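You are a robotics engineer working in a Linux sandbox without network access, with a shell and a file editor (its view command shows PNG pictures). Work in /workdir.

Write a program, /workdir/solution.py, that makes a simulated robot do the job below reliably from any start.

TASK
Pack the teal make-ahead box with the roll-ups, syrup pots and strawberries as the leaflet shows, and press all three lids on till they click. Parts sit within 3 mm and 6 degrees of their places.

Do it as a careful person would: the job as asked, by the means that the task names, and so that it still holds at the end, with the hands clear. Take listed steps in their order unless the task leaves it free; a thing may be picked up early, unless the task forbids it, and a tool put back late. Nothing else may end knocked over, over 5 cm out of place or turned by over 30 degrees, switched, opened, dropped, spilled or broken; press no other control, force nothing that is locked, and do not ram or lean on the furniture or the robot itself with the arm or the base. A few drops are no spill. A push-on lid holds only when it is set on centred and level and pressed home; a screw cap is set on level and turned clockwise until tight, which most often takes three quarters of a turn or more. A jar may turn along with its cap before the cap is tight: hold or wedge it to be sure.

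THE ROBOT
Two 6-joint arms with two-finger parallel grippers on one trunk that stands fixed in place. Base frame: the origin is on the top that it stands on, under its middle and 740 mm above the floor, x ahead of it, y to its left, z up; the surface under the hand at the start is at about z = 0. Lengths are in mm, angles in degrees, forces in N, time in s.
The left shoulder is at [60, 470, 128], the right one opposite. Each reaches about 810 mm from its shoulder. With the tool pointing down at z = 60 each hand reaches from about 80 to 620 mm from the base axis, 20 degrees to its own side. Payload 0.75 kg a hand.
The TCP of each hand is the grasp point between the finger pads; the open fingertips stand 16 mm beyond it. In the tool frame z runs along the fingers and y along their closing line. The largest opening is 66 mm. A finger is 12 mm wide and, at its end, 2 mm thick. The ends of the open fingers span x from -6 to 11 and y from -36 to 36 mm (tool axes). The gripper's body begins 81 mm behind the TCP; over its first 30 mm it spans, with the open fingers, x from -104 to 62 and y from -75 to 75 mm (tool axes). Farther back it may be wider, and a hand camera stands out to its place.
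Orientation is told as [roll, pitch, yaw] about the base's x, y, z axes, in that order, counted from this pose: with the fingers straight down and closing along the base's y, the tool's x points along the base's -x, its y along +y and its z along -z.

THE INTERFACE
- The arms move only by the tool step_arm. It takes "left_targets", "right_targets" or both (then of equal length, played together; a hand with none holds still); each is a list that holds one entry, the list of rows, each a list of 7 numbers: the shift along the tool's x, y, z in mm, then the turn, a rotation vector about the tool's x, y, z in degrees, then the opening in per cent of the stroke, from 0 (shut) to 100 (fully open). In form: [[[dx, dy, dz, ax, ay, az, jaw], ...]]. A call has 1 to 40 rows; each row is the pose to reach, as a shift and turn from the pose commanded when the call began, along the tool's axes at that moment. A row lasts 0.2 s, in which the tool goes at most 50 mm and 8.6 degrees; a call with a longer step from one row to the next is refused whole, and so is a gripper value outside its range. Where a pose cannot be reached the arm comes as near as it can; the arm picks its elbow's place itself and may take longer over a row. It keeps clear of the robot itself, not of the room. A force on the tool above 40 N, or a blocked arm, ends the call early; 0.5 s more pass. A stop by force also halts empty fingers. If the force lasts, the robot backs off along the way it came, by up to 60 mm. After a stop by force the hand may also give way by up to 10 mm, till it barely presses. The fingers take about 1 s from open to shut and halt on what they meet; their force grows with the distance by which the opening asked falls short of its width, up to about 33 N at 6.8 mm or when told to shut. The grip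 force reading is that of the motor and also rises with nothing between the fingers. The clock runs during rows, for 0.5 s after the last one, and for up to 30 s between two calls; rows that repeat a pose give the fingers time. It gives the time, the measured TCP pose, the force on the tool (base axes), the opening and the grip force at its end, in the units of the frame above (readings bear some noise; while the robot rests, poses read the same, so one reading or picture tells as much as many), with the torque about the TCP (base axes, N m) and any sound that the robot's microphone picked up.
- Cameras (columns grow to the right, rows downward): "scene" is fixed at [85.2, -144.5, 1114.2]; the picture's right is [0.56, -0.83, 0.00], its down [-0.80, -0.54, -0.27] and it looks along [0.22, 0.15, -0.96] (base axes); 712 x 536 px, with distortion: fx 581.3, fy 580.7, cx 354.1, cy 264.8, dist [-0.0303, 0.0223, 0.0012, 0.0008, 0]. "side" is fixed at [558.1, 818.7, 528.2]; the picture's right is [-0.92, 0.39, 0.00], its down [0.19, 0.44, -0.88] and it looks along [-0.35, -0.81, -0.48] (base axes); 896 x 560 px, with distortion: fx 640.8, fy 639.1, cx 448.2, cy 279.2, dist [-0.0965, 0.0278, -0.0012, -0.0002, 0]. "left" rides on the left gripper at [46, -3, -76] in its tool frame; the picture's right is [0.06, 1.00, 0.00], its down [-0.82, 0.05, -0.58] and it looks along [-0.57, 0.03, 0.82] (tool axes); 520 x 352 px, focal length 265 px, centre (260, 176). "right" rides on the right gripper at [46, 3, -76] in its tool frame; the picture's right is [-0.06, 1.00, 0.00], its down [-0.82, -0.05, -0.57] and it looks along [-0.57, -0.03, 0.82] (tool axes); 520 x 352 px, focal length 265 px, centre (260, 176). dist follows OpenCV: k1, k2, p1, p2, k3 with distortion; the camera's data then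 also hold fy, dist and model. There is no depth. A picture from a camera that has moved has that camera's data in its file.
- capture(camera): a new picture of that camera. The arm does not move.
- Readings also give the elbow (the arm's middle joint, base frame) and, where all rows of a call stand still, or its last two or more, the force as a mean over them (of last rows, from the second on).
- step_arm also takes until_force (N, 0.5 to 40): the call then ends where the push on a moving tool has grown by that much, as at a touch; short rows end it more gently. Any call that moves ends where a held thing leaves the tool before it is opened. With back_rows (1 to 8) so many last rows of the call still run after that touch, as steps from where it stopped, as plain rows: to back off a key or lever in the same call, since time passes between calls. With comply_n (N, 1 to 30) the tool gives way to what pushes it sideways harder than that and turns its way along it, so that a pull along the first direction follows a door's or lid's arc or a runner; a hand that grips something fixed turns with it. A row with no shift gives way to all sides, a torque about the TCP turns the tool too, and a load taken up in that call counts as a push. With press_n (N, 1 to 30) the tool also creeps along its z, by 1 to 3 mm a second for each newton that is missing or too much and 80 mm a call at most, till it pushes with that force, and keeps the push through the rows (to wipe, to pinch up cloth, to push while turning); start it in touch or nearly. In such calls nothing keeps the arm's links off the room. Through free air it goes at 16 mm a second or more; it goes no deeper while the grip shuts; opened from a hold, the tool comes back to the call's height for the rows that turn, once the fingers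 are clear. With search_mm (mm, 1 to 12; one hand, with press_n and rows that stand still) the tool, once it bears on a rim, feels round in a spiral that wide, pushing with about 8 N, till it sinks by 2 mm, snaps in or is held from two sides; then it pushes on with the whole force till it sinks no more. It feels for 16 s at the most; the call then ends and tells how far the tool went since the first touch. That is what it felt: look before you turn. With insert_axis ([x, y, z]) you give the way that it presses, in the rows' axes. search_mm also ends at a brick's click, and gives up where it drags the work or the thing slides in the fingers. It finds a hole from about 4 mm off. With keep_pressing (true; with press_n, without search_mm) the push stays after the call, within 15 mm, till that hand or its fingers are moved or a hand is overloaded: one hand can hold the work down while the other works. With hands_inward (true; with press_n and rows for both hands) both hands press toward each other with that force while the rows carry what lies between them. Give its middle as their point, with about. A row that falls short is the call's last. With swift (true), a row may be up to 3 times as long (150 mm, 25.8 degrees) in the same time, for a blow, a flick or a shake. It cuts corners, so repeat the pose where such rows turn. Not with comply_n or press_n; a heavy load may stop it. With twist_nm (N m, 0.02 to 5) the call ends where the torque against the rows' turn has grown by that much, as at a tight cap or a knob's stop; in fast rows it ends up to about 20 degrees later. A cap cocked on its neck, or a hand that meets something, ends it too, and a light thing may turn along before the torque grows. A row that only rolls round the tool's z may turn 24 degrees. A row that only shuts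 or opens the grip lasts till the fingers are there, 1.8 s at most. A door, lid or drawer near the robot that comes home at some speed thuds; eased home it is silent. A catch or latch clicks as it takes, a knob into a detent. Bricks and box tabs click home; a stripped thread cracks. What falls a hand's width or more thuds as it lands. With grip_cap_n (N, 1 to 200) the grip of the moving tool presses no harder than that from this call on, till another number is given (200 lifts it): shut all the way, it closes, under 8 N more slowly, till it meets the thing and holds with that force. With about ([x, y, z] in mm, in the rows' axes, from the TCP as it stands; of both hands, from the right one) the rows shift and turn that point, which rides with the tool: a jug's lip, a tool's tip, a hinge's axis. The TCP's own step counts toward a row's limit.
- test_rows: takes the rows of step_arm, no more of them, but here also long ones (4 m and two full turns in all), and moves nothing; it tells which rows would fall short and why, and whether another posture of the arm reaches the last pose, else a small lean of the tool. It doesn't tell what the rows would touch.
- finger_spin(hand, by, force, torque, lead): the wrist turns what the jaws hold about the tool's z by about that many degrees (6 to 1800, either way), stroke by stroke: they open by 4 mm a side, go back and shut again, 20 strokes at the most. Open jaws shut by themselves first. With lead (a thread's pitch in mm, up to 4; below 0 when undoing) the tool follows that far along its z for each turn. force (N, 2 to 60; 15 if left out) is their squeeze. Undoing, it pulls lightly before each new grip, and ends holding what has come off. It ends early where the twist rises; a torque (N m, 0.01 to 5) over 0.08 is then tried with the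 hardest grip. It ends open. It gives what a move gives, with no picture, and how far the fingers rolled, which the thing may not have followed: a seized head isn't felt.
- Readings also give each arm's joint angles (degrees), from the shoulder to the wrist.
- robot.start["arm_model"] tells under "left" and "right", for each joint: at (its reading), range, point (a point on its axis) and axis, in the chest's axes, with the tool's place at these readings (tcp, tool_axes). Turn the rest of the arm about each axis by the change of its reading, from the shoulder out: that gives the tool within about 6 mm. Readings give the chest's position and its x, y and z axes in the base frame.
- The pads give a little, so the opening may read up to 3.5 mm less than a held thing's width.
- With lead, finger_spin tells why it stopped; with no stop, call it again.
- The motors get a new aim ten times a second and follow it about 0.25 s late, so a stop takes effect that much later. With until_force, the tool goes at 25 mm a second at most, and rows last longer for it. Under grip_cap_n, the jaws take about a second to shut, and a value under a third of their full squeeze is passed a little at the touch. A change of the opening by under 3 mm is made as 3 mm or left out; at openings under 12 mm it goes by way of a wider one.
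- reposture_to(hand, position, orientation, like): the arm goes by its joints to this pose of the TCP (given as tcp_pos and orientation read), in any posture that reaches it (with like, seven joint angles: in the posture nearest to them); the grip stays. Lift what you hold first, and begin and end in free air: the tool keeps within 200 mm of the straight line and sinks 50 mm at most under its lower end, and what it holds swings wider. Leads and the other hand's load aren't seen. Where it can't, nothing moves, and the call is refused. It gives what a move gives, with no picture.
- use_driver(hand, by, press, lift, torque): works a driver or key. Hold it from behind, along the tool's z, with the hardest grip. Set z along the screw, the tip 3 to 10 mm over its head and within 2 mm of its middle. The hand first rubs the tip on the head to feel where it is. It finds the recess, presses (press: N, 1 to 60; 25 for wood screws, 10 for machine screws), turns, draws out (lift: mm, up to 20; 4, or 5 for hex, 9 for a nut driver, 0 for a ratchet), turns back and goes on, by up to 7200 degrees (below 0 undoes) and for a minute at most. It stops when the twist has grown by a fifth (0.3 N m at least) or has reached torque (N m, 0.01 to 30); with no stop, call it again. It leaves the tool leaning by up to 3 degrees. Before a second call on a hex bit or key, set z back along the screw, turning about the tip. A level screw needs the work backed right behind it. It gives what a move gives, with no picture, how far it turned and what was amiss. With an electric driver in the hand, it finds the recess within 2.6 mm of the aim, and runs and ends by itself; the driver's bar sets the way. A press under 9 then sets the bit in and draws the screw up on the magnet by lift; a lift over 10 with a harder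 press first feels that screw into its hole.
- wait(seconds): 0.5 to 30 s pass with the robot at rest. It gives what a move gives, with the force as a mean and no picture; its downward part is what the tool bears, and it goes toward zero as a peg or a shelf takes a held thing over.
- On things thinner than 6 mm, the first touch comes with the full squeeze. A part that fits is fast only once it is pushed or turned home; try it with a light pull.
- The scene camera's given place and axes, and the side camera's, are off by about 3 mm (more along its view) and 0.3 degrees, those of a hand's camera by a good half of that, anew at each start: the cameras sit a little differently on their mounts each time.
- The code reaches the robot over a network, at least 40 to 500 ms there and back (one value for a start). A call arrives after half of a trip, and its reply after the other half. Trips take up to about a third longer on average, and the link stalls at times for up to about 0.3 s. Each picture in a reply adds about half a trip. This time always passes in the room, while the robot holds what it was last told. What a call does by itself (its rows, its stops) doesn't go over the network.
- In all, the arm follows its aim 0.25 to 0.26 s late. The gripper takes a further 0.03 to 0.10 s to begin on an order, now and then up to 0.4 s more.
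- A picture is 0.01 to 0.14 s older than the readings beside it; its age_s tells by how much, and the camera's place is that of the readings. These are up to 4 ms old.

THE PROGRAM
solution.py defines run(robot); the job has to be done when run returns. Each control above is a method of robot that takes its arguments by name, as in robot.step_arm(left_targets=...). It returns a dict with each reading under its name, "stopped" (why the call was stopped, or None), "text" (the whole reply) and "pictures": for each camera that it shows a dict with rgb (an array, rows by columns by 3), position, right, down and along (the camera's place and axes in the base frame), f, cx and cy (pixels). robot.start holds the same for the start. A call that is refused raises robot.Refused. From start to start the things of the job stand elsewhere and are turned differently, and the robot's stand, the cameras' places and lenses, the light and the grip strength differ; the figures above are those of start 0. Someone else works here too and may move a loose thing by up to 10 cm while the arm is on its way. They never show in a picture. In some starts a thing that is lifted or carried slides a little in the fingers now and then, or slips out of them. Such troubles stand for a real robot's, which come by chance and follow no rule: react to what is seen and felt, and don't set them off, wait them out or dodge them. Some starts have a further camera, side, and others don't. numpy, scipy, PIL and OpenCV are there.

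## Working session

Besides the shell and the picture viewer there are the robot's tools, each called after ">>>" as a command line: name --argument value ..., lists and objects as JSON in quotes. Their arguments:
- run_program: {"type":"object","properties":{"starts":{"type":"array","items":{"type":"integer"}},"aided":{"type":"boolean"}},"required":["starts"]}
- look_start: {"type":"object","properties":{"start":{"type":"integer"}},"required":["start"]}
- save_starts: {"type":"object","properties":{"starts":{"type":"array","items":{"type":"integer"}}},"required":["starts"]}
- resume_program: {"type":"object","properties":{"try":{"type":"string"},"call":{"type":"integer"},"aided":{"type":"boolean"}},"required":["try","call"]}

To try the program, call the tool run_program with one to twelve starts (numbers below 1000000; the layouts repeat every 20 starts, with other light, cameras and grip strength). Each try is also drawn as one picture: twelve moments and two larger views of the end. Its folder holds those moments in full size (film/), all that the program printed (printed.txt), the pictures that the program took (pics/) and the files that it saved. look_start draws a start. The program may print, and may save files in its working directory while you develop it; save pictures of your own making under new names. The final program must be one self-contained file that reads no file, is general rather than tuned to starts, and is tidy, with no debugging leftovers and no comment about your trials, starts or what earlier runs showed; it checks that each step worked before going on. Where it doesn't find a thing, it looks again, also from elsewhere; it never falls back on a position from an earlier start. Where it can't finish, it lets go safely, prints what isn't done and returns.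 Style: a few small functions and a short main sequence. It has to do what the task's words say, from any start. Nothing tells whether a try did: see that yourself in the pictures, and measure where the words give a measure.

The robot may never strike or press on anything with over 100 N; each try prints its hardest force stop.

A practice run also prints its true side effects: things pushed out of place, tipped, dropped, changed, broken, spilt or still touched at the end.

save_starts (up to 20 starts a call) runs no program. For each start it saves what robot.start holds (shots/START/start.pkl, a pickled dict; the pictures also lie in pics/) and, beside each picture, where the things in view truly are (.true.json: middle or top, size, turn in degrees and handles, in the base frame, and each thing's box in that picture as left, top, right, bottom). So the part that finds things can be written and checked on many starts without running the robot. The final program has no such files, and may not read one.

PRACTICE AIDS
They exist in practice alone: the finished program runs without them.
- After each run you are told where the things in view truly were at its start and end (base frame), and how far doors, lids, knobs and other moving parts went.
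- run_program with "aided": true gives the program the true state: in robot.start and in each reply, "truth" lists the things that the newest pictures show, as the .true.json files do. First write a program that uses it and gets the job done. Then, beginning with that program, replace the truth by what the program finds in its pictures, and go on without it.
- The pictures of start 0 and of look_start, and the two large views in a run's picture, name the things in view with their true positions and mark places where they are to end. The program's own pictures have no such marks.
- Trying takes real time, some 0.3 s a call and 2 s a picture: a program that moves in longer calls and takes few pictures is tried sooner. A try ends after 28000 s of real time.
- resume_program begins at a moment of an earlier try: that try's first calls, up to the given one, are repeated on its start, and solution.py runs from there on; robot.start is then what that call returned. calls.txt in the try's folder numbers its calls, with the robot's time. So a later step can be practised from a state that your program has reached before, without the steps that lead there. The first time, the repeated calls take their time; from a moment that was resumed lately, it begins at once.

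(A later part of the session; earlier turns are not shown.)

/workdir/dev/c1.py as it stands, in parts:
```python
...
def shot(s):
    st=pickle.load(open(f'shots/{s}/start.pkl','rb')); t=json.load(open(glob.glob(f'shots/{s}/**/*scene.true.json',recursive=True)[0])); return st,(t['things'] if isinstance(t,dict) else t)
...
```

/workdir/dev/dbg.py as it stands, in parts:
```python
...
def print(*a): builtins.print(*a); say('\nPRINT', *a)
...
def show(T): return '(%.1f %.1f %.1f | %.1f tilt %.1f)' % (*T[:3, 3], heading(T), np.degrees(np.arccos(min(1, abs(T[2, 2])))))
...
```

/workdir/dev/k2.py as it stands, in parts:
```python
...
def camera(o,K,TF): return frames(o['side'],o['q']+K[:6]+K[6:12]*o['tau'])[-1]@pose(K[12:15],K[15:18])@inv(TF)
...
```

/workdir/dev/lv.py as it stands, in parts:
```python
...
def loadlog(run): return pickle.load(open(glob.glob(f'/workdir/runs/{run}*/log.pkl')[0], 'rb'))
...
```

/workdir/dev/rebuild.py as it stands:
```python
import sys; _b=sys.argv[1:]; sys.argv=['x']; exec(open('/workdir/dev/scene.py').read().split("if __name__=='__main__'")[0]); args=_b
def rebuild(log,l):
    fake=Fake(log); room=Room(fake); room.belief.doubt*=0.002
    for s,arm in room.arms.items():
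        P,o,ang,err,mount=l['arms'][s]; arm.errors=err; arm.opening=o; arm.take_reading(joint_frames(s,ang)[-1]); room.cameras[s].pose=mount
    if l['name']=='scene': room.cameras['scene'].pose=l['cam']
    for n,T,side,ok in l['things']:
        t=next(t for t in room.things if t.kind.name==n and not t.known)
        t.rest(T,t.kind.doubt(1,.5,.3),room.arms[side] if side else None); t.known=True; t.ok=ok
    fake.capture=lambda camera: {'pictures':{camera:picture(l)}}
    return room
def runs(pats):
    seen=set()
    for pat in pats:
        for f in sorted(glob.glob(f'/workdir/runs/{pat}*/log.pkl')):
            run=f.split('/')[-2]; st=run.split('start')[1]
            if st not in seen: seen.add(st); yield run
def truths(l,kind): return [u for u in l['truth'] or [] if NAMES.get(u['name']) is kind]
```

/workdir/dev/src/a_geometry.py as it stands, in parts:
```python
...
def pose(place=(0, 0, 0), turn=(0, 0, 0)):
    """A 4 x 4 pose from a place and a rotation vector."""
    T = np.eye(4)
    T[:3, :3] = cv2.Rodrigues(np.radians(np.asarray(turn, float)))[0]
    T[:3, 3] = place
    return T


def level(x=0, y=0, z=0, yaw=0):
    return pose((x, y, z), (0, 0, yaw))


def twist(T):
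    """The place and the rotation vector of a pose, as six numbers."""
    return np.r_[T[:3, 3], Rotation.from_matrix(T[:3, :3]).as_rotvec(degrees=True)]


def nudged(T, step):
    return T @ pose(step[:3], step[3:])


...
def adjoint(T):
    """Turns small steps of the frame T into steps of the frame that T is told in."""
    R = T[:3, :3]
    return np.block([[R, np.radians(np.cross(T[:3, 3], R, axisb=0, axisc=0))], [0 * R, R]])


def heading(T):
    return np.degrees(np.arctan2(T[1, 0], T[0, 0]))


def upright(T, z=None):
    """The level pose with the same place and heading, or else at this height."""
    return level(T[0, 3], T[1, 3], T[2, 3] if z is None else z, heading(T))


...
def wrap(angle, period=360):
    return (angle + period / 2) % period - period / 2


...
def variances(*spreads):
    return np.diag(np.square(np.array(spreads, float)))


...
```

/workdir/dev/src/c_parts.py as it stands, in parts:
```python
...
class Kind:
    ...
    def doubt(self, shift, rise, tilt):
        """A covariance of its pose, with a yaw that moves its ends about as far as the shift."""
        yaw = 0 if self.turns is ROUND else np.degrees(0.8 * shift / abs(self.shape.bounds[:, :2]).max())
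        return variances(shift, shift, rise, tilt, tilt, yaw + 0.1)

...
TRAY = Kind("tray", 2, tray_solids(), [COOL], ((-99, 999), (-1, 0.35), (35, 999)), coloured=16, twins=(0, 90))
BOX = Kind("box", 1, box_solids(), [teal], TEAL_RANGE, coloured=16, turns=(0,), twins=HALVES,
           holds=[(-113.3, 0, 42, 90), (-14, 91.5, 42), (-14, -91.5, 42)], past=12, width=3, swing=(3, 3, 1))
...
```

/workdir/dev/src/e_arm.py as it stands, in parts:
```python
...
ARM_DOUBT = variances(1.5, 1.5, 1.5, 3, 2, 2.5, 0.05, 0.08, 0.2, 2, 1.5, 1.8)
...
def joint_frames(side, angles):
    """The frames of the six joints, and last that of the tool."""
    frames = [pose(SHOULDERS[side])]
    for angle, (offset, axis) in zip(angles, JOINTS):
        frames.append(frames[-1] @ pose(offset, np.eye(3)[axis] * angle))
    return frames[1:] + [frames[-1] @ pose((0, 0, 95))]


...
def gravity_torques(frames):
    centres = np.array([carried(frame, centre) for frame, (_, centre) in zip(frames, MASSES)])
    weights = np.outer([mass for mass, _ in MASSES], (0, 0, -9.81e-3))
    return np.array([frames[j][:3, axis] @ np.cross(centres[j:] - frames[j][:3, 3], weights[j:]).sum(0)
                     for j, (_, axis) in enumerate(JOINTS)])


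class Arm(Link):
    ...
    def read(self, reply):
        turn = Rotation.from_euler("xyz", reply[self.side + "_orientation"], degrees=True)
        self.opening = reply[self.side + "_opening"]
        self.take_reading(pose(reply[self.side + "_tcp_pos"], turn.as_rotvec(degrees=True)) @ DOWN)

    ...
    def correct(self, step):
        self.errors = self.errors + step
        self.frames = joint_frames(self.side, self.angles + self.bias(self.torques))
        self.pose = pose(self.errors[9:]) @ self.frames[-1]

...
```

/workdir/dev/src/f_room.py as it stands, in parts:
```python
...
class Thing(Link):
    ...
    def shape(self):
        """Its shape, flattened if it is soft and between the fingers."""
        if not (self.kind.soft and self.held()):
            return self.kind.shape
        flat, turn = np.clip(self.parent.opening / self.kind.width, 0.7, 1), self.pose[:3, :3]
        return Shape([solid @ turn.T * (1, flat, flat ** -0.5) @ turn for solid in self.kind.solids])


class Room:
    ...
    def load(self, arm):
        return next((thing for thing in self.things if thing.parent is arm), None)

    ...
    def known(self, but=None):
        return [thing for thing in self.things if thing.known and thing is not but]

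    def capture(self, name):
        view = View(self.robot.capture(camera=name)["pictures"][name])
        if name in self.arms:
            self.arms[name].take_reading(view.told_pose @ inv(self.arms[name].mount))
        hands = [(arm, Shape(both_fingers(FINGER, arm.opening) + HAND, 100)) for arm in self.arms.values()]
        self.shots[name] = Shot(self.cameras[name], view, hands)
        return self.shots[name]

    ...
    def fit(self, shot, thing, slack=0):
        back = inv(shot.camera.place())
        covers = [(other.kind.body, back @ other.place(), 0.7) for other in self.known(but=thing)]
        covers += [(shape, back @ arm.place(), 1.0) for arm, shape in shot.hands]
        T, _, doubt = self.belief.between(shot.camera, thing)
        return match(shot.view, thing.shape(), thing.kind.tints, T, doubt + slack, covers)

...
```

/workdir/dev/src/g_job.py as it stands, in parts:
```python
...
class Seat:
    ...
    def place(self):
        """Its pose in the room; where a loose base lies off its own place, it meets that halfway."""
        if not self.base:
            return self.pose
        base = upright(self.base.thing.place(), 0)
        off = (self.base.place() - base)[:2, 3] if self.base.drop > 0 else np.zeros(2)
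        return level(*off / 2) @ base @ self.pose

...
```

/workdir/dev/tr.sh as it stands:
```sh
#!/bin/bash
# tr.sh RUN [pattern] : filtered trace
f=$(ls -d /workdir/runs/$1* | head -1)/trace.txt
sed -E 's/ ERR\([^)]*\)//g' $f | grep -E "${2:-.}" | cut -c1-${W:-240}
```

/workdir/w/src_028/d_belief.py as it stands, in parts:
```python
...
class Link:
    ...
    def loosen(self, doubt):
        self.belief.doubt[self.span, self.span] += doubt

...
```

```bash
cd /workdir; cat > dev/tray.py <<'E'
exec(open('/workdir/dev/rebuild.py').read())
for run in args:
    log=loadlog(run); L=[l for l in log if l['kind']=='look']
    tr=[u for l in L for u in l['truth'] or [] if 'tray' in u['name']]
    print(run,{(u['name'],tuple(u['centre']),u['yaw']) for u in tr})
    print('  belief',[show(T) for n,T,_,_ in L[12]['things'] if n=='tray'])
    res={0:[],1:[]}
    for l in L[9::3]:
        if l['name']=='scene': continue
        room=rebuild(log,l); shot=room.capture(l['name'])
        for k,t in enumerate(t for t in room.known() if t.kind is TRAY):
            f=room.fit(shot,t,TRAY.doubt(6,0,0))
            if f and f.length>300:
                P=shot.camera.place()@f.pose; res[k].append((l['n'],*P[:2,3],wrap(heading(P),90),f.share,f.score,f.length))
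    for k in res:
        a=np.array(res[k])
        if len(a)==0: continue
        g=a[a[:,4]>0.6]
        print('  ',k,len(a),len(g),'median',np.median(g[:,1:4],0) if len(g) else None,'sd',g[:,1:4].std(0) if len(g) else None,'share',np.percentile(a[:,4],[10,50,90]))
E
time python3 dev/tray.py 029_start41 029_start46 029_start50 029_start52 029_start53 029_start54
```

```text
029_start41 {('box lid tray', (365.0, -315.0, 8.0), -90.0), ('roll-up tray', (365.0, 295.0, 9.0), -90.0)}Traceback (most recent call last):
  File "/workdir/dev/tray.py", line 6, in <module>
    print('  belief',[show(T) for n,T,_,_ in L[12]['things'] if n=='tray'])
                      ^^^^
NameError: name 'show' is not defined. Did you mean: 'Shot'?

real	0m1.292s
user	0m1.337s
sys	0m0.132s
```

```bash
cd /workdir; sed -i "s/show(T) for/(*T[:2,3].round(1).tolist(),round(heading(T),1)) for/" dev/tray.py; time python3 dev/tray.py 029_start41 029_start46 029_start50 029_start52 029_start53 029_start54
```

```text
029_start41 {('roll-up tray', (365.0, 295.0, 9.0), -90.0), ('box lid tray', (365.0, -315.0, 8.0), -90.0)}
  belief [(364.2, 288.4, np.float64(89.9)), (363.1, -326.3, np.float64(89.9))]
   0 13 13 median [365.59 295.61   0.04] sd [1.02 1.74 0.15] share [0.71 0.93 1.  ]
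   1 5 5 median [ 366.44 -317.94    0.2 ] sd [0.63 0.82 0.14] share [0.94 0.95 0.99]
029_start46 {('roll-up tray', (352.0, 298.0, 9.0), -86.0), ('box lid tray', (365.0, -315.0, 8.0), -90.0)}
  belief [(362.3, -313.3, np.float64(89.9)), (349.2, 302.2, np.float64(93.5))]
   0 6 6 median [ 360.29 -318.77   -0.02] sd [0.4  0.94 0.27] share [0.94 0.96 0.99]
   1 13 13 median [349.79 296.39   3.29] sd [0.67 2.61 0.21] share [0.86 0.97 1.  ]
029_start50 {('box lid tray', (365.0, -265.0, 8.0), -90.0), ('roll-up tray', (365.0, 345.0, 9.0), -90.0)}
  belief [(365.2, -268.1, np.float64(90.0)), (364.5, 343.1, np.float64(90.0))]
   0 7 7 median [ 359.03 -267.38    0.21] sd [0.56 1.48 0.27] share [0.91 0.97 1.  ]
   1 13 13 median [358.77 344.72  -0.03] sd [1.74 1.69 0.24] share [0.68 0.91 0.98]
029_start52 {('roll-up tray', (365.0, 295.0, 9.0), -90.0), ('box lid tray', (365.0, -315.0, 8.0), -90.0)}
  belief [(355.6, -321.8, np.float64(90.1)), (355.9, 294.3, np.float64(90.1))]
   0 5 5 median [ 365.13 -317.09    0.36] sd [0.98 0.76 0.25] share [0.94 0.98 0.99]
   1 14 14 median [361.69 295.76   0.27] sd [0.92 2.56 0.26] share [0.72 0.96 0.99]
029_start53 {('roll-up tray', (365.0, 295.0, 9.0), -90.0), ('box lid tray', (365.0, -315.0, 8.0), -90.0)}
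  belief [(358.1, 294.2, np.float64(89.8)), (357.3, -318.3, np.float64(89.9))]
   0 10 10 median [362.43 293.27  -0.12] sd [2.18 6.29 0.22] share [0.79 0.91 0.98]
   1 7 7 median [ 359.14 -319.76   -0.21] sd [0.52 5.97 0.34] share [0.86 0.91 0.99]
029_start54 {('roll-up tray', (365.0, 395.0, 9.0), -90.0), ('box lid tray', (365.0, -215.0, 8.0), -90.0)}
  belief [(362.7, -220.4, np.float64(89.9)), (363.0, 390.9, np.float64(89.8))]
   0 8 8 median [ 362.7  -222.17   -0.53] sd [0.38 1.   0.22] share [0.94 0.96 0.98]
   1 12 12 median [367.8  391.85  -0.53] sd [1.41 4.91 0.12] share [0.67 0.95 0.99]
real	1m0.497s
user	1m17.684s
sys	0m1.210s
```

```bash
cd /workdir; python3 dev/lv.py 029_start55 7,8,9,10,11,14 3 1
```

```text
(no output)
```

View /workdir/w/s.png

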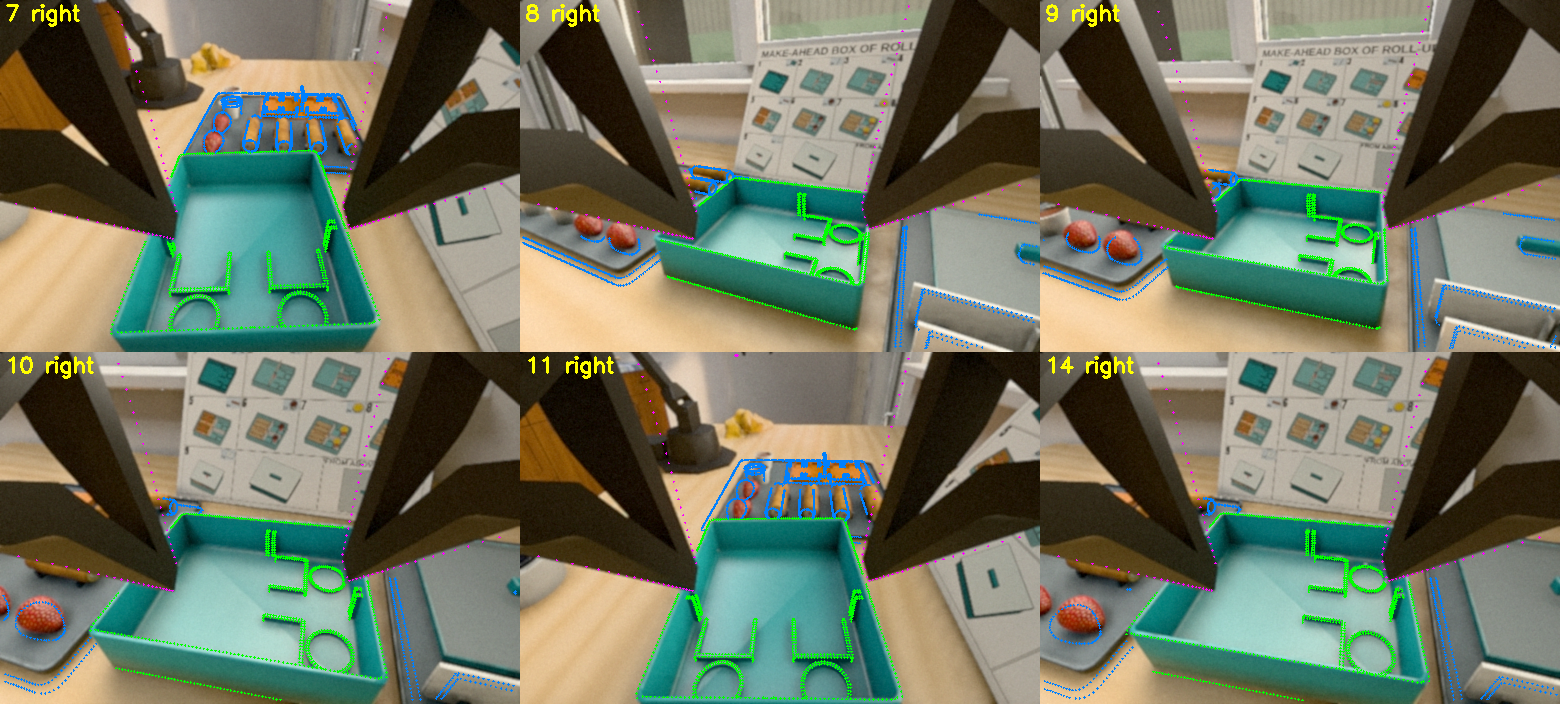

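```bash
cd /workdir; sed -n 1,60p dev/scene.py; cat > dev/cal55.py <<'E'
exec(open('/workdir/dev/rebuild.py').read())
run=args[0]; log=loadlog(run); L=[l for l in log if l['kind']=='look']
last=L[-30]
for n in map(int,args[1].split(',')):
    l=L[n-1]; side=l['name']
    room=rebuild(log,l); arm=room.arms[side]; box=room.box
    shot=room.capture(side)
    f=room.fit(shot,box,BOX.doubt(1,.5,.3)); print(n,'as believed %.2f %.2f'%(f.share,f.score), arm.errors)
    arm.errors=last['arms'][side][3]; arm.correct(0); room.cameras[side].pose=last['arms'][side][4]
    box.pose=upright(box.pose,0)
    f=room.fit(shot,box,BOX.doubt(6,2,.5)); print(n,'final calib %.2f %.2f'%(f.share,f.score), arm.errors, twist(inv(box.place())@shot.camera.place()@f.pose))
E
python3 dev/cal55.py 029_start55 7,8,9,10,11,14
```

```text
"""scene.py RUNPREFIX... : offline search in the first scene picture"""
import sys; a=sys.argv[1:]; sys.argv=['x']; exec(open('/workdir/dev/lv.py').read().split("if __name__")[0])
NAMES = {'make-ahead box': BOX, 'long divider': LONG, 'short divider': SHORT, 'roll-up rack': RACK, 'french toast roll-up': ROLL,
         'syrup pot': POT, 'syrup pot lid': CAP, 'garnish strawberry': BERRY, 'make-ahead box lid': LID}
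def unpack(r): return {**r,'pictures':{n:{**p,'rgb':cv2.imdecode(p['rgb'],1)[:,:,::-1].copy()} for n,p in r['pictures'].items()}}
class Fake:
    def __init__(s,log): s.start=unpack(log[0]['r']); s.cap=next(l['r'] for l in log if l['kind']=='capture' and l['camera']=='scene')
    def capture(s,camera): return unpack(s.cap)
def scene_room(run):
    log=loadlog(run); fake=Fake(log); room=Room(fake)
    l=next(l for l in log if l['kind']=='look')
    for s,arm in room.arms.items(): arm.take_reading(l['arms'][s][0])
    return room,fake
def report(room,truth):
    out=[]
    for t in room.things:
        if t.kind is TRAY:
            if not t.known: out.append('tray MISSING')
            continue
        if not t.known: out.append(t.kind.name+' MISSING'); continue
        c=[u for u in truth if NAMES.get(u['name']) is t.kind]
        if not c: out.append(t.kind.name+' notruth'); continue
        u=min(c,key=lambda u:norm(u['centre'][:2]-t.place()[:2,3])); e=norm(u['centre'][:2]-t.place()[:2,3])
        y=0 if t.kind.turns is ROUND else wrap(heading(t.place())-u['yaw'],360/len(t.kind.turns))
        if e>13 or abs(y)>15: out.append('%s off %.0f %.0f'%(t.kind.name,e,y))
    return out
if __name__=='__main__':
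    seen=set()
    for pat in a:
        for f in sorted(glob.glob(f'/workdir/runs/{pat}*/log.pkl')):
            run=f.split('/')[-2]; st=run.split('start')[1]
            if st in seen: continue
            seen.add(st); room,fake=scene_room(run); room.look('scene',*room.things)
            tr=fake.cap.get('truth'); tr=tr['things'] if isinstance(tr,dict) else tr
            print(run,report(room,tr or []),flush=True)
7 as believed 0.75 0.69 [ 0.07  0.27  0.33 -1.14 -0.26  1.96 -0.06 -0.08 -0.2  -0.18  0.07 -0.07]
7 final calib 0.69 0.61 [-0.15  0.93 -0.11 -0.44 -1.05  1.68 -0.02 -0.01 -0.17  0.01  1.18  1.52] [-3.12  4.1  -0.35 -0.07  1.02 -0.32]
8 as believed 0.91 0.77 [ 0.6   2.19 -1.33 -0.95 -0.68  2.99 -0.04 -0.1  -0.16 -1.43 -1.54  4.3 ]
8 final calib 0.92 0.78 [-0.15  0.93 -0.11 -0.44 -1.05  1.68 -0.02 -0.01 -0.17  0.01  1.18  1.52] [ 4.3   3.1  -7.31 -0.13  0.05  0.91]
9 as believed 0.90 0.77 [ 0.59  2.43 -1.58 -0.94 -0.6   2.8  -0.04 -0.09 -0.18 -1.51 -1.59  5.1 ]
9 final calib 0.90 0.77 [-0.15  0.93 -0.11 -0.44 -1.05  1.68 -0.02 -0.01 -0.17  0.01  1.18  1.52] [ 5.9   2.52 -7.17 -0.12  0.07  0.77]
10 as believed 0.70 0.62 [ 1.19  2.55 -0.78 -2.62 -1.9   4.13 -0.05 -0.08 -0.18 -1.82 -1.79  4.59]
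10 final calib 0.66 0.63 [-0.15  0.93 -0.11 -0.44 -1.05  1.68 -0.02 -0.01 -0.17  0.01  1.18  1.52] [ 6.26 -7.37 -1.88 -1.12  0.04  1.08]
11 as believed 0.78 0.70 [ 1.04  2.24 -1.41 -1.33 -1.17  4.32 -0.05 -0.09 -0.18 -1.65 -1.79  4.84]
11 final calib 0.78 0.70 [-0.15  0.93 -0.11 -0.44 -1.05  1.68 -0.02 -0.01 -0.17  0.01  1.18  1.52] [ 5.2  -3.48 -1.15 -0.05  0.5   1.42]
14 as believed 0.65 0.62 [ 0.39  3.3  -1.67 -1.98 -1.66  3.58 -0.04 -0.08 -0.21 -1.72 -1.81  6.91]
14 final calib 0.65 0.62 [-0.15  0.93 -0.11 -0.44 -1.05  1.68 -0.02 -0.01 -0.17  0.01  1.18  1.52] [ 5.92 -7.88 -2.06 -1.14 -0.02  1.09]
```

```bash
cd /workdir; python3 dev/lv.py 029_start55 10 1 2.4; cp w/s.png w/a.png; python3 dev/lv.py 029_start55 10 1 2.4 raw; python3 -c "
import cv2,numpy as np
a=cv2.imread('/workdir/w/a.png');b=cv2.imread('/workdir/w/s.png');h=a.shape[0]
cv2.imwrite('/workdir/w/s.png',np.vstack([a[int(h*.4):],b[int(h*.4):]]))"; dev/tr.sh 029_start55 | sed -n 14,34p | cut -c1-200
```

```text
  #16 t=45 l (249.6 489.4 251.1 | 130.1 tilt 0.5) o66.0 F[0.9, -0.1, -2.2] g0.1    miss [-0.4 -0.6  1.1]
  #17 t=48 r (359.0 -134.6 192.0 | -80.9 tilt 19.0) o66.0 F[-1.4, -2.4, -0.3] g0.0    miss [0.7 3.1 2.4]
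LOOK 7 #18 right 0s: CAL <False 0.68/0.61/3 0.74/0.69/1 0.74/0.69/1>
  #19 t=53 r (158.0 -114.8 192.6 | -151.8 tilt 32.0) o66.0 F[0.3, 1.8, 1.0] g0.1    miss [1.1 1.5 0.8]
LOOK 8 #20 right 0s: CAL <True 0.90/0.75/19 0.91/0.79/2 0.90/0.75/19>
  #21 t=55 r (152.3 -88.4 192.0 | -157.5 tilt 31.9) o66.0 F[-0.4, -2.6, -1.5] g0.0    miss [-0.5 -0.8  0.3]
LOOK 9 #22 right 0s: CAL <True 0.90/0.75/2 0.90/0.79/1 0.90/0.75/2>
  #23 t=57 r (225.5 -49.0 189.5 | -161.5 tilt 19.0) o66.0 F[-1.2, -3.0, -1.1] g0.0    miss [ 0.  -1.6  0. ]
LOOK 10 #24 right 0s: CAL <False 0.64/0.49/6 0.69/0.61/2 0.69/0.61/2>
  #25 t=61 r (367.1 -126.4 189.9 | -81.4 tilt 18.7) o66.0 F[-2.5, -2.1, -0.6] g0.1    miss [0.9 0.2 0.4]
LOOK 11 #26 right 0s: CAL <False 0.19/0.17/1 0.77/0.69/1 0.77/0.69/1>
  #27 t=66 r (165.3 -104.3 192.4 | -151.3 tilt 32.3) o66.0 F[0.0, 2.8, 0.5] g0.0    miss [1.9 0.9 0.8]
LOOK 12 #28 right 0s: CAL <True 0.89/0.75/5 0.90/0.77/2 0.89/0.75/5>
  #29 t=68 r (153.2 -86.7 191.1 | -157.4 tilt 32.1) o66.0 F[0.5, -2.7, -0.7] g0.0    miss [-1.4 -0.7 -0.5]
LOOK 13 #30 right 0s: CAL <True 0.91/0.78/3 0.91/0.80/1 0.91/0.78/3>
  #31 t=70 r (226.5 -48.1 188.3 | -161.6 tilt 19.0) o66.0 F[-0.6, -1.7, -1.5] g0.1    miss [-0.3 -1.5 -1.2]
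LOOK 14 #32 right 0s: CAL <False 0.56/0.42/7 0.65/0.62/1 0.65/0.62/1>
  #33 t=74 r (367.7 -126.8 190.0 | -81.4 tilt 18.7) o66.0 F[-2.9, -2.2, -1.0] g0.0    miss [1.1 0.2 0.6]
LOOK 15 #34 right 0s: CAL <False 0.19/0.21/5 0.79/0.72/0 0.79/0.72/0>
  #35 t=79 r (163.6 -102.5 193.6 | -151.6 tilt 32.1) o66.0 F[1.0, 2.2, 0.7] g0.0    miss [-0.8  2.6  2. ]
LOOK 16 #36 right 0s: CAL <True 0.88/0.76/3 0.89/0.79/1 0.88/0.76/3>
```

View /workdir/w/s.png

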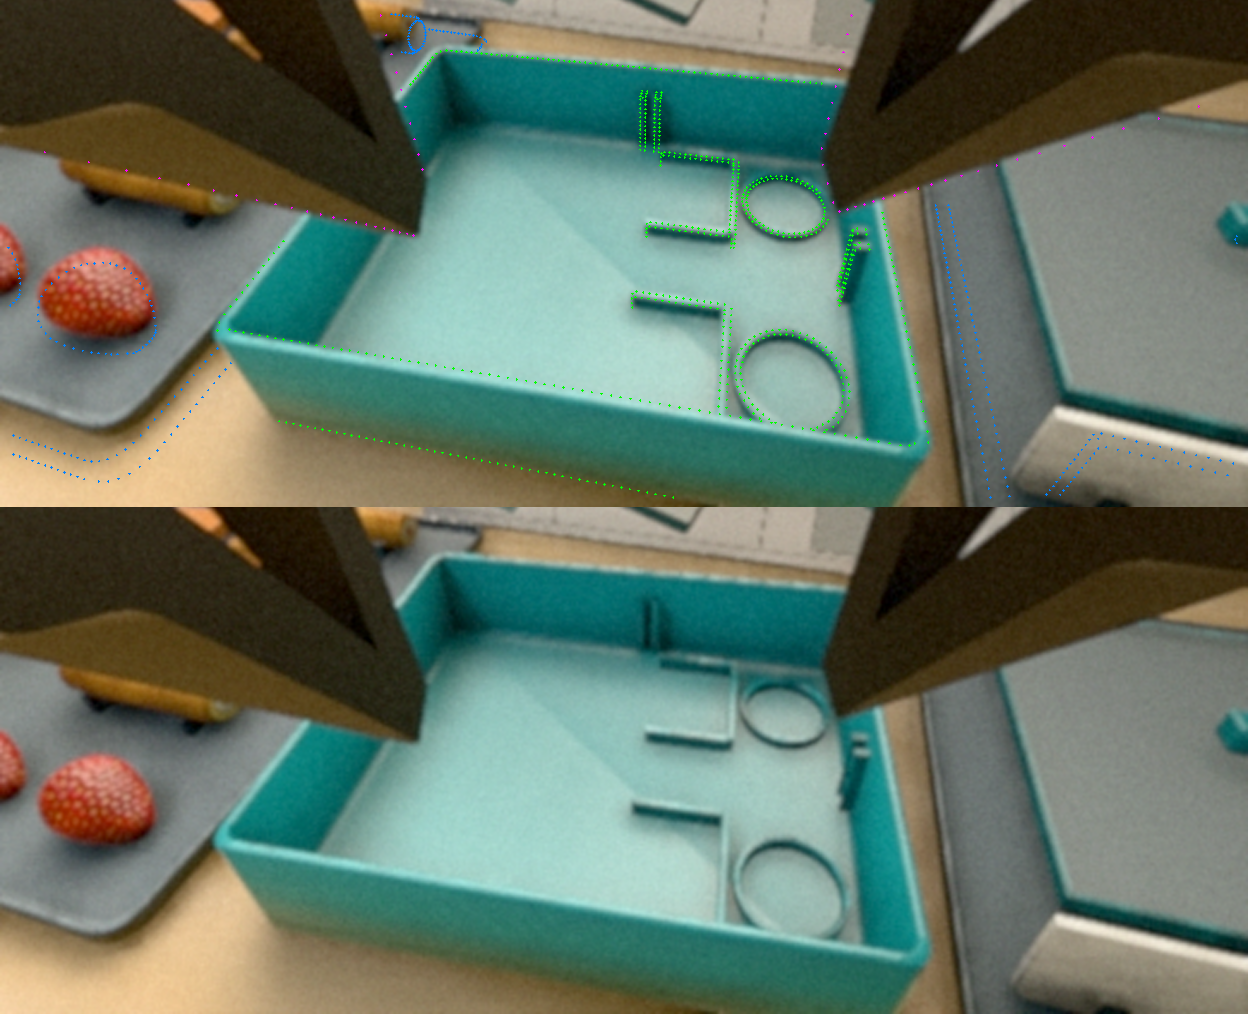

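```bash
cd /workdir; for r in 41 43 46 50 52 53 54 56 57; do echo -n "$r: "; dev/tr.sh 029_start$r CAL | sed -E 's/LOOK [0-9]+ #[0-9]+ (.)[a-z]+ 0s: CAL <(.)[a-z]+ [0-9.]+\/([0-9.]+)\/([0-9]+) [0-9.]+\/([0-9.]+).*/\1\2 \3\/\4>\5/' | tr '\n' '|'; echo; done; ls dev
```

```text
41: lT 0.74/1>0.74|lF 0.68/3>0.74|lT 0.80/0>0.80|lT 0.78/2>0.78|lT 0.73/7>0.74|rT 0.77/6>0.77|rT 0.82/6>0.84|rT 0.82/1>0.83|rT 0.66/8>0.67|
43: lT 0.70/2>0.70|lT 0.64/2>0.68|lT 0.75/14>0.74|lT 0.64/15>0.70|rT 0.90/5>0.90|rF 0.80/4>0.87|rT 0.86/3>0.86|rF 0.69/11>0.75|rT 0.89/7>0.89|rF 0.78/2>0.86|rT 0.87/1>0.88|rF 0.67/11>0.74|rT 0.89/5>0.89|rF 0.77/1>0.87|rT 0.88/1>0.88|rF 0.68/6>0.76|
46: lT 0.73/2>0.73|lT 0.69/4>0.73|lT 0.76/10>0.76|lT 0.73/4>0.76|rT 0.84/3>0.83|rF 0.83/3>0.89|rT 0.90/1>0.90|rT 0.76/8>0.77|rT 0.90/6>0.90|
50: lF 0.66/1>0.74|lT 0.65/12>0.66|lT 0.63/5>0.66|lT 0.63/5>0.65|rT 0.75/4>0.75|rT 0.69/3>0.70|rT 0.67/0>0.69|rT 0.75/14>0.76|
52: lT 0.72/1>0.71|lF 0.57/4>0.85|lT 0.82/0>0.83|lT 0.65/1>0.62|lT 0.72/2>0.72|rT 0.79/4>0.80|rT 0.79/4>0.83|rT 0.76/4>0.76|rT 0.88/4>0.87|
53: lT 0.83/1>0.83|lT 0.81/2>0.81|lT 0.80/0>0.80|lT 0.60/3>0.57|rT 0.73/3>0.73|rF 0.31/12>0.68|rT 0.59/1>0.58|rT 0.70/3>0.71|rF 0.48/8>0.74|rT 0.66/5>0.69|rT 0.60/2>0.61|rT 0.65/10>0.70|
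54: lT 0.73/1>0.73|lT 0.71/6>0.71|lT 0.71/1>0.71|lT 0.67/2>0.69|rT 0.67/2>0.67|rT 0.77/4>0.78|rT 0.74/6>0.76|rF 0.63/25>0.77|rT 0.75/17>0.72|rT 0.76/2>0.79|rT 0.78/0>0.81|
56: lT 0.75/1>0.75|lT 0.83/5>0.83|lT 0.83/1>0.82|lT 0.83/1>0.83|rT 0.90/5>0.90|rT 0.83/1>0.87|rT 0.82/0>0.87|rT 0.81/2>0.83|
57: lT 0.89/1>0.89|lT 0.82/1>0.82|lT 0.83/1>0.84|lT 0.68/1>0.71|rT 0.74/6>0.74|rN 0.50/17>0.53|rF 0.52/18>0.61|rT 0.77/6>0.77|rT 0.68/15>0.73|rT 0.60/2>0.56|
b1.py
bias.py
byaw.py
c1.py
c2.py
cal55.py
cap.py
case.py
cases.py
dbg.py
ed.py
er.py
ex1.py
ex2.py
ex3.py
ex4.py
ex_roll.py
exlib.py
f1.py
fit.py
graze.py
heap.py
heldroll.py
hints.py
ins.py
jl.py
k1.py
k2.py
k3.py
k4.py
kin_test.py
lag.py
lag2.py
lag3.py
lv.py
mk.sh
multi.py
multi2.py
old
ov.py
p1.py
p125.py
p2.py
p3.py
p4.py
plot.py
potdbg.py
potpic.py
pots.py
q1.py
q2.py
q3.py
q4.py
q5.py
q6.py
r1.py
r2.py
r3.py
r4.py
reachmap.py
rebuild.py
recall.py
replay.py
rolldata.py
rolltint.py
s1.py
s2.py
s3.py
scene.py
score.py
seen.py
seg.sh
settle.py
sheet.py
slide2.py
slide3.py
slides.py
src
sum.py
surv.py
surv2.py
survey.py
t1.py
t10.py
t11.py
t12.py
t13.py
t14.py
t15.py
t2.py
t3.py
t4.py
t5.py
t6.py
t7.py
t8.py
t9.py
tint2.py
tint3.py
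tints.py
tool.py
tp.py
tr.sh
tray.py
v0.py
why.py
x1.py
x2.py
```

```bash
cd /workdir; cat > dev/caldata.py <<'E'
exec(open('/workdir/dev/rebuild.py').read())
for run in args:
    log=loadlog(run); out=[]; way={'left':np.zeros(6),'right':np.zeros(6)}; last={}
    for l in log:
        if l['kind']=='move': way[l['side']]=l['way']; last[l['side']]=l
        if l['kind']!='look' or l['name']=='scene': continue
        side=l['name']
        if l['n']>26 and l['n']%3: continue
        if any(s for n,T,s,ok in l['things'] if n=='box' or s==side): continue
        B=truths(l,BOX)
        if not B or not any(n=='box' and ok for n,T,s,ok in l['things']): continue
        room=rebuild(log,l); shot=room.capture(side); room.arms[side].loosen(ARM_DOUBT*0.05)
        f=room.fit(shot,room.box,BOX.doubt(2,1,.3))
        if f and f.score>0.55 and f.length>500:
            out.append(dict(n=l['n'],side=side,angles=room.arms[side].angles,way=way[side].copy(),fit=tuple(f),truth=B[0],mount0=room.arms[side].mount,mount=l['arms'][side][4],opening=l['arms'][side][1]))
    pickle.dump(out,open(f'/workdir/w/cal_{run}.pkl','wb')); print(run,len(out),flush=True)
E
(python3 dev/caldata.py 029_start41 029_start43 029_start46 029_start50 029_start52 &  python3 dev/caldata.py 029_start53 029_start54 029_start55 029_start56 029_start57; wait)
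```

```text
029_start53 31
029_start41 28
029_start43 21
029_start54 29
029_start46 25
029_start55 32
029_start50 30
029_start56 24
029_start52 30
029_start57 27
```

```bash
cd /workdir; cat > dev/calfit.py <<'E'
exec(open('/workdir/dev/rebuild.py').read())
from scipy.optimize import least_squares
np.set_printoptions(precision=2,suppress=True,linewidth=200)
def build(rows):
    segs={}
    for r in rows:
        key=(*r['truth']['centre'][:2],r['truth']['yaw']); r['seg']=segs.setdefault(key,len(segs))
        T,info=r['fit'][0],r['fit'][1]
        shake=adjoint(inv(T))@variances(.2,.2,.3,.05,.05,.05)@adjoint(inv(T)).T+variances(*[norm(T[:3,3])/1200]*3,.1,.1,.1)
        W=inv(inv(info+1e-4*np.eye(6))+shake); r['W']=np.linalg.cholesky((W+W.T)/2).T
        r['tq']=gravity_torques(joint_frames(r['side'],r['angles']))
    return list(segs)
def solve(rows,segs,feats,sd,mean):
    side=rows[0]['side']; n=len(sd); mount=rows[0]['mount']
    F=[feats(r) for r in rows]
    def res(p,each=False):
        e=p[:n]*sd+mean; m=nudged(mount,p[n:n+6]*(.5,.5,.7,.15,.15,.15)); b=p[n+6:n+9]*(2,1.5,1.8); s=p[n+9:].reshape(-1,3)*(.5,.5,.35)
        out=[]
        for r,f in zip(rows,F):
            k=segs[r['seg']]; B=level(k[0]+s[r['seg'],0],k[1]+s[r['seg'],1],0,k[2]+s[r['seg'],2])
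            C=pose(b)@joint_frames(side,r['angles']+f@e)[-1]@m
            out.append(r['W']@twist(inv(r['fit'][0])@inv(C)@B))
        return np.array(out) if each else np.r_[np.ravel(out),p]
    r=least_squares(res,np.zeros(n+9+3*len(segs)),loss='soft_l1',f_scale=2.5,max_nfev=12)
    return 2*r.cost,r.x[:n]*sd+mean,res(r.x,True),r.x[n:n+9]
I=np.eye(6)
base=lambda r: np.c_[I,(I*r['tq'])[:,1:4]]
sd0=np.array([1.5,1.5,1.5,3,2,2.5,.05,.08,.2]); m0=np.r_[np.zeros(6),-.06,-.08,-.2]
models={'base':(base,sd0,m0),
 'sag5':(lambda r:np.c_[base(r),(I*r['tq'])[:,4:5]],np.r_[sd0,.5],np.r_[m0,0]),
 'way':(lambda r:np.c_[base(r),I*r['way']],np.r_[sd0,[.2]*6],np.r_[m0,[0]*6]),
 'sign':(lambda r:np.c_[base(r),(I*np.tanh(r['tq']/.05))[:,3:5]],np.r_[sd0,.3,.3],np.r_[m0,0,0]),
 'scale':(lambda r:np.c_[base(r),I*(r['angles']-(0,0,60,0,100,0))/57],np.r_[sd0,[.5]*6],np.r_[m0,[0]*6]),
}
if __name__=='__main__':
  for f in sorted(glob.glob('/workdir/w/cal_029*.pkl'))[int(args[0])::2]:
    data=pickle.load(open(f,'rb'))
    for side in ('left','right'):
        rows=[r for r in data if r['side']==side]; segs=build(rows); s=f'{f[-6:-4]} {side[0]} n{len(rows)}'
        for name,m in models.items():
            c,e,R,x=solve(rows,segs,*m); s+=f' | {name} {c:.0f}'+(f' {e[9:]}' if len(e)>9 else '')
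        print(s,flush=True)
E
export OMP_NUM_THREADS=1 OPENBLAS_NUM_THREADS=1; (python3 dev/calfit.py 0 > w/c0.txt & python3 dev/calfit.py 1 > w/c1.txt; wait); cat w/c0.txt w/c1.txt
```

```text
41 l n13 | base 120 | sag5 119 [-0.21] | way 112 [ 0.01 -0.04  0.02 -0.01 -0.   -0.07] | sign 110 [-0.09 -0.11] | scale 99 [ 0.32  0.67  0.54  0.26  0.59 -0.05]
41 r n15 | base 118 | sag5 113 [0.7] | way 103 [ 0.05  0.13  0.09  0.03  0.02 -0.  ] | sign 110 [0.05 0.11] | scale 115 [ 0.01 -0.19  0.02 -0.   -0.36  0.03]
46 l n12 | base 105 | sag5 104 [-0.28] | way 98 [ 0.01 -0.02  0.03  0.03 -0.01 -0.  ] | sign 105 [ 0.03 -0.02] | scale 100 [ 0.13  0.46  0.2  -0.14  0.19  0.07]
46 r n13 | base 71 | sag5 71 [0.1] | way 71 [-0.01  0.02  0.01 -0.02 -0.   -0.02] | sign 71 [0.06 0.01] | scale 67 [-0.31  0.   -0.04 -0.18 -0.14 -0.09]
52 l n13 | base 177 | sag5 177 [-0.02] | way 174 [-0.01 -0.04 -0.01  0.02 -0.03  0.01] | sign 175 [-0.07 -0.01] | scale 174 [ 0.12  0.31 -0.03  0.06 -0.03 -0.07]
52 r n17 | base 67 | sag5 67 [-0.16] | way 64 [-0.    0.01  0.02  0.02  0.02 -0.04] | sign 66 [-0.02 -0.03] | scale 65 [ 0.01  0.21  0.08 -0.06  0.06  0.05]
54 l n12 | base 74 | sag5 74 [0.09] | way 67 [ 0.04  0.06  0.03  0.01  0.04 -0.07] | sign 74 [0.04 0.02] | scale 69 [ 0.33  0.32  0.16 -0.12  0.22  0.  ]
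54 r n17 | base 179 | sag5 176 [0.35] | way 170 [ 0.04  0.07  0.05  0.05  0.02 -0.01] | sign 169 [-0.02  0.12] | scale 180 [ 0.14  0.25  0.01 -0.1  -0.03 -0.21]
56 l n11 | base 49 | sag5 47 [-0.41] | way 38 [ 0.05 -0.02  0.03 -0.04 -0.07  0.02] | sign 44 [-0.06 -0.09] | scale 45 [ 0.18  0.27 -0.03  0.14 -0.09 -0.02]
56 r n13 | base 51 | sag5 51 [0.11] | way 45 [ 0.06  0.07  0.09  0.01  0.06 -0.01] | sign 50 [0.03 0.03] | scale 49 [ 0.06  0.09 -0.01 -0.05 -0.02  0.15]
43 l n5 | base 75 | sag5 74 [-0.25] | way 69 [ 0.04 -0.08  0.06  0.01  0.02  0.03] | sign 71 [ 0.09 -0.22] | scale 62 [0.66 0.99 0.25 0.26 0.22 0.24]
43 r n16 | base 152 | sag5 151 [-0.46] | way 130 [ 0.02  0.12  0.15 -0.05  0.01  0.01] | sign 141 [ 0.11 -0.44] | scale 118 [0.61 1.34 0.95 0.15 0.51 0.3 ]
50 l n16 | base 217 | sag5 212 [-0.66] | way 198 [ 0.02  0.1   0.11 -0.03 -0.08 -0.07] | sign 202 [-0.03 -0.17] | scale 203 [ 0.37  0.38 -0.04  0.51  0.36  0.07]
50 r n14 | base 93 | sag5 93 [0.09] | way 89 [-0.    0.01  0.02 -0.03 -0.   -0.13] | sign 92 [0.01 0.05] | scale 87 [ 0.22  0.03 -0.04  0.08 -0.04 -0.11]
53 l n12 | base 66 | sag5 63 [-0.46] | way 55 [ 0.01  0.01  0.05 -0.07  0.04  0.01] | sign 64 [-0.   -0.07] | scale 57 [ 0.42 -0.04  0.14  0.12  0.48  0.07]
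53 r n19 | base 374 | sag5 374 [-0.07] | way 368 [-0.   -0.08 -0.04  0.02 -0.01 -0.  ] | sign 373 [-0.06 -0.  ] | scale 353 [-0.26 -0.31 -0.02 -0.49 -1.   -0.04]
55 l n14 | base 157 | sag5 157 [0.08] | way 146 [-0.02 -0.07 -0.03 -0.04 -0.05 -0.1 ] | sign 146 [-0.19  0.01] | scale 138 [ 0.35  0.91  0.62 -0.02  0.36 -0.02]
55 r n18 | base 374 | sag5 373 [-0.32] | way 338 [ 0.05  0.12  0.14 -0.08  0.01 -0.04] | sign 366 [-0.17 -0.08] | scale 343 [ 0.15  0.84  0.64 -0.15  0.04  0.25]
57 l n13 | base 126 | sag5 126 [-0.07] | way 124 [-0.01 -0.04 -0.02 -0.01 -0.03 -0.  ] | sign 126 [-0.   -0.01] | scale 120 [ 0.31  0.04  0.04  0.03  0.04 -0.09]
57 r n14 | base 172 | sag5 171 [0.35] | way 155 [ 0.07  0.04  0.04 -0.02  0.01 -0.03] | sign 171 [-0.08  0.06] | scale 170 [ 0.05 -0.01 -0.18 -0.03  0.16 -0.09]
```

```bash
cd /workdir; cat > dev/calres.py <<'E'
exec(open('/workdir/dev/calfit.py').read().split("if __name__=='__main__':\n  for f")[0])
for a in args:
    data=pickle.load(open(f'/workdir/w/cal_029_start{a[:2]}.pkl','rb')); side='left' if a[2]=='l' else 'right'
    rows=[r for r in data if r['side']==side]; segs=build(rows); c,e,R,x=solve(rows,segs,*models['base']); print(a,c,e,x)
    for r,q in zip(rows,R):
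        d=np.linalg.solve(r['W'],q); T=r['fit'][0]; dc=adjoint(T)@d
        print(' ',r['n'],r['seg'],'score %.2f len %.0f chi %.0f'%(r['fit'][4],r['fit'][5],q@q),'box frame',d.round(1),'dist %.0f along %.1f'%(norm(T[:3,3]),(T[:3,:3]@d[:3])@T[:3,3]/norm(T[:3,3])))
E
python3 dev/calres.py 55r 53r 50l
```

```text
55r 374.25244836447064 [ 0.69  1.08  0.32 -0.91 -1.03  2.14  0.02 -0.21 -0.01] [-2.28  0.29 -3.85 -3.31 -1.2  -0.17 -1.08 -2.47  1.04]
  7 0 score 0.60 len 879 chi 56 box frame [-1.3 -0.1 -0.1  0.1 -1.   0.1] dist 313 along 0.9
  8 0 score 0.78 len 690 chi 16 box frame [ 1.4 -4.1  2.2 -0.5 -0.4 -0.3] dist 383 along -4.7
  9 0 score 0.78 len 744 chi 15 box frame [ 0.  -4.1  2.7 -0.6 -0.4 -0.3] dist 375 along -4.8
  10 0 score 0.62 len 903 chi 38 box frame [-0.6  1.5  0.1  1.2  0.1  0.1] dist 314 along 0.9
  11 0 score 0.71 len 905 chi 12 box frame [ 0.8  0.3  1.   0.1 -0.4  0.1] dist 321 along -1.3
  12 0 score 0.77 len 682 chi 22 box frame [ 2.  -4.4  2.9 -0.7 -0.5 -0.4] dist 372 along -5.6
  13 0 score 0.80 len 743 chi 17 box frame [ 0.4 -4.3  3.  -0.7 -0.5 -0.4] dist 374 along -5.1
  14 0 score 0.62 len 914 chi 71 box frame [-0.   4.4 -0.9  0.5 -0.1 -0.3] dist 310 along 3.4
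  15 0 score 0.73 len 882 chi 10 box frame [ 0.6  0.2  1.   0.1 -0.4  0.1] dist 320 along -1.2
  16 0 score 0.79 len 740 chi 25 box frame [ 1.7 -4.8  3.1 -0.7 -0.6 -0.4] dist 374 along -5.9
  17 0 score 0.79 len 743 chi 17 box frame [ 0.3 -4.3  2.9 -0.7 -0.5 -0.4] dist 373 along -5.1
  18 0 score 0.63 len 912 chi 74 box frame [-0.   4.5 -1.   0.5 -0.1 -0.3] dist 312 along 3.5
  60 1 score 0.79 len 899 chi 16 box frame [ 0.3  0.3 -0.4 -0.8 -0.  -0. ] dist 206 along 0.2
  90 1 score 0.65 len 509 chi 8 box frame [-0.8 -0.7 -0.7  0.4  0.3  0.2] dist 337 along 1.1
  114 1 score 0.77 len 602 chi 22 box frame [-1.4 -0.2 -0.3  0.7  0.6 -0.1] dist 344 along 1.2
  183 1 score 0.81 len 648 chi 11 box frame [-0.2  0.  -0.2 -0.9  0.1 -0.1] dist 222 along 0.3
  195 2 score 0.78 len 616 chi 9 box frame [ 0.6  0.3  0.8  0.6 -0.1 -0.2] dist 281 along -0.9
  222 3 score 0.81 len 652 chi 10 box frame [ 0.2  0.  -0.4 -0.7  0.1 -0.1] dist 200 along 0.2
53r 374.40013334023195 [ 1.48  0.95 -0.54 -5.14  2.05  2.48 -0.08 -0.08  0.2 ] [ 0.53 -0.08  1.89  0.64  0.32  0.14  2.31  1.9   0.37]
  7 0 score 0.73 len 619 chi 57 box frame [ 2.6 -4.4 -5.4 -0.4 -1.9  0.6] dist 309 along 7.4
  8 0 score 0.68 len 594 chi 20 box frame [ 0.2  2.1  1.1  1.2  0.1 -0.2] dist 378 along -2.1
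  9 0 score 0.60 len 605 chi 22 box frame [ 0.6  2.5  1.3  1.3 -0.  -0.3] dist 373 along -2.5
  10 0 score 0.71 len 643 chi 27 box frame [ 0.9 -0.8  2.8 -0.  -0.7  0.3] dist 316 along -2.3
  11 0 score 0.74 len 671 chi 44 box frame [ 1.8 -2.1 -3.3  0.3 -1.4  0.3] dist 305 along 4.3
  12 0 score 0.68 len 593 chi 18 box frame [-0.4  2.   0.5  1.   0.2 -0.3] dist 379 along -1.3
  13 0 score 0.62 len 588 chi 18 box frame [-0.2  2.1  0.7  1.1  0.1 -0.3] dist 373 along -1.5
  14 0 score 0.70 len 641 chi 19 box frame [ 0.3 -1.4  1.7 -0.2 -0.2  0.2] dist 318 along -0.9
  15 0 score 0.74 len 612 chi 30 box frame [-1.7  3.  -2.7  0.5 -0.3  0.6] dist 541 along -1.5
  17 0 score 0.85 len 513 chi 12 box frame [ 1.2  1.4  1.   0.8  0.  -0.3] dist 261 along -1.7
  39 1 score 0.76 len 749 chi 11 box frame [-0.6  0.6 -0.9  0.  -0.1 -0.4] dist 233 along 1.1
  42 1 score 0.64 len 571 chi 24 box frame [ 0.5  0.4  1.  -0.2  0.6  0.6] dist 385 along -1.0
  57 2 score 0.73 len 897 chi 19 box frame [ 0.3 -0.2  0.5 -0.8 -0.1  0.2] dist 203 along -0.6
  111 3 score 0.74 len 605 chi 13 box frame [-0.4  0.6 -0.4  0.3  0.7 -0.3] dist 345 along 0.4
  150 2 score 0.69 len 566 chi 24 box frame [1.4 3.1 0.8 0.  0.2 0. ] dist 443 along -1.9
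  156 3 score 0.80 len 682 chi 20 box frame [-0.  -1.1  0.1 -0.8  0.3  0. ] dist 222 along -0.3
  168 2 score 0.82 len 605 chi 14 box frame [-0.8 -0.8 -0.4 -0.9  0.5 -0. ] dist 276 along 0.9
  195 4 score 0.76 len 678 chi 10 box frame [-0.1 -0.5 -0.7 -0.8  0.4  0.1] dist 198 along 0.8
  207 4 score 0.73 len 847 chi 29 box frame [ 0.4 -0.4  1.9 -1.1 -0.4  0.3] dist 252 along -1.9
50l 216.99218461618256 [ 0.54  0.06  0.95 -0.27  1.39  0.42 -0.01 -0.14 -0.48] [ 0.76 -0.24  0.16 -0.52 -0.51 -0.57  2.37 -0.4   1.21]
  2 0 score 0.74 len 836 chi 72 box frame [ 0.8 -1.6  0.7  1.1 -0.1 -0.2] dist 313 along -1.3
  3 0 score 0.66 len 803 chi 36 box frame [-2.1  1.7  2.5  0.5 -0.1  0.2] dist 374 along -3.2
  4 0 score 0.66 len 853 chi 20 box frame [-0.1  1.2  1.2  1.  -0.3  0.6] dist 368 along -0.9
  5 0 score 0.65 len 826 chi 5 box frame [ 0.5 -0.1 -0.2  0.4  0.2 -0.1] dist 315 along 0.5
  33 1 score 0.75 len 561 chi 7 box frame [ 0.9 -0.7 -1.3  0.2 -0.1 -0. ] dist 376 along 1.6
  36 1 score 0.74 len 808 chi 17 box frame [-0.1  1.6 -1.  -0.2  0.3  0.1] dist 240 along 1.5
  51 1 score 0.72 len 519 chi 5 box frame [ 0.1 -0.1 -0.8 -0.5 -0.3  0.5] dist 344 along 0.6
  78 1 score 0.86 len 654 chi 3 box frame [-0.5 -0.1 -0.2 -0.3  0.1  0. ] dist 207 along -0.2
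  84 1 score 0.77 len 727 chi 15 box frame [ 0.9 -0.  -0.  -0.5  0.6 -0.2] dist 202 along 0.5
  90 1 score 0.75 len 721 chi 17 box frame [ 1.1 -0.   0.  -0.5  0.6 -0.2] dist 200 along 0.5
  93 1 score 0.86 len 615 chi 6 box frame [ 0.8 -0.2 -0.6 -0.5  0.4 -0.2] dist 203 along 0.9
  105 1 score 0.70 len 663 chi 10 box frame [-0.7  0.4  0.5 -0.6  0.2  0.1] dist 255 along -0.9
  132 1 score 0.76 len 718 chi 14 box frame [ 2.2 -0.4 -0.8 -0.4  0.1 -0. ] dist 209 along 1.9
  159 1 score 0.78 len 568 chi 9 box frame [ 1.8 -0.6 -1.8 -0.6  0.1 -0.1] dist 319 along 2.6
  180 1 score 0.79 len 533 chi 10 box frame [ 2.  -1.  -1.6 -0.5  0.1 -0.1] dist 320 along 2.6
  213 2 score 0.77 len 678 chi 11 box frame [-1.2 -0.2  1.5 -0.5  0.3 -0. ] dist 227 along -1.7
```

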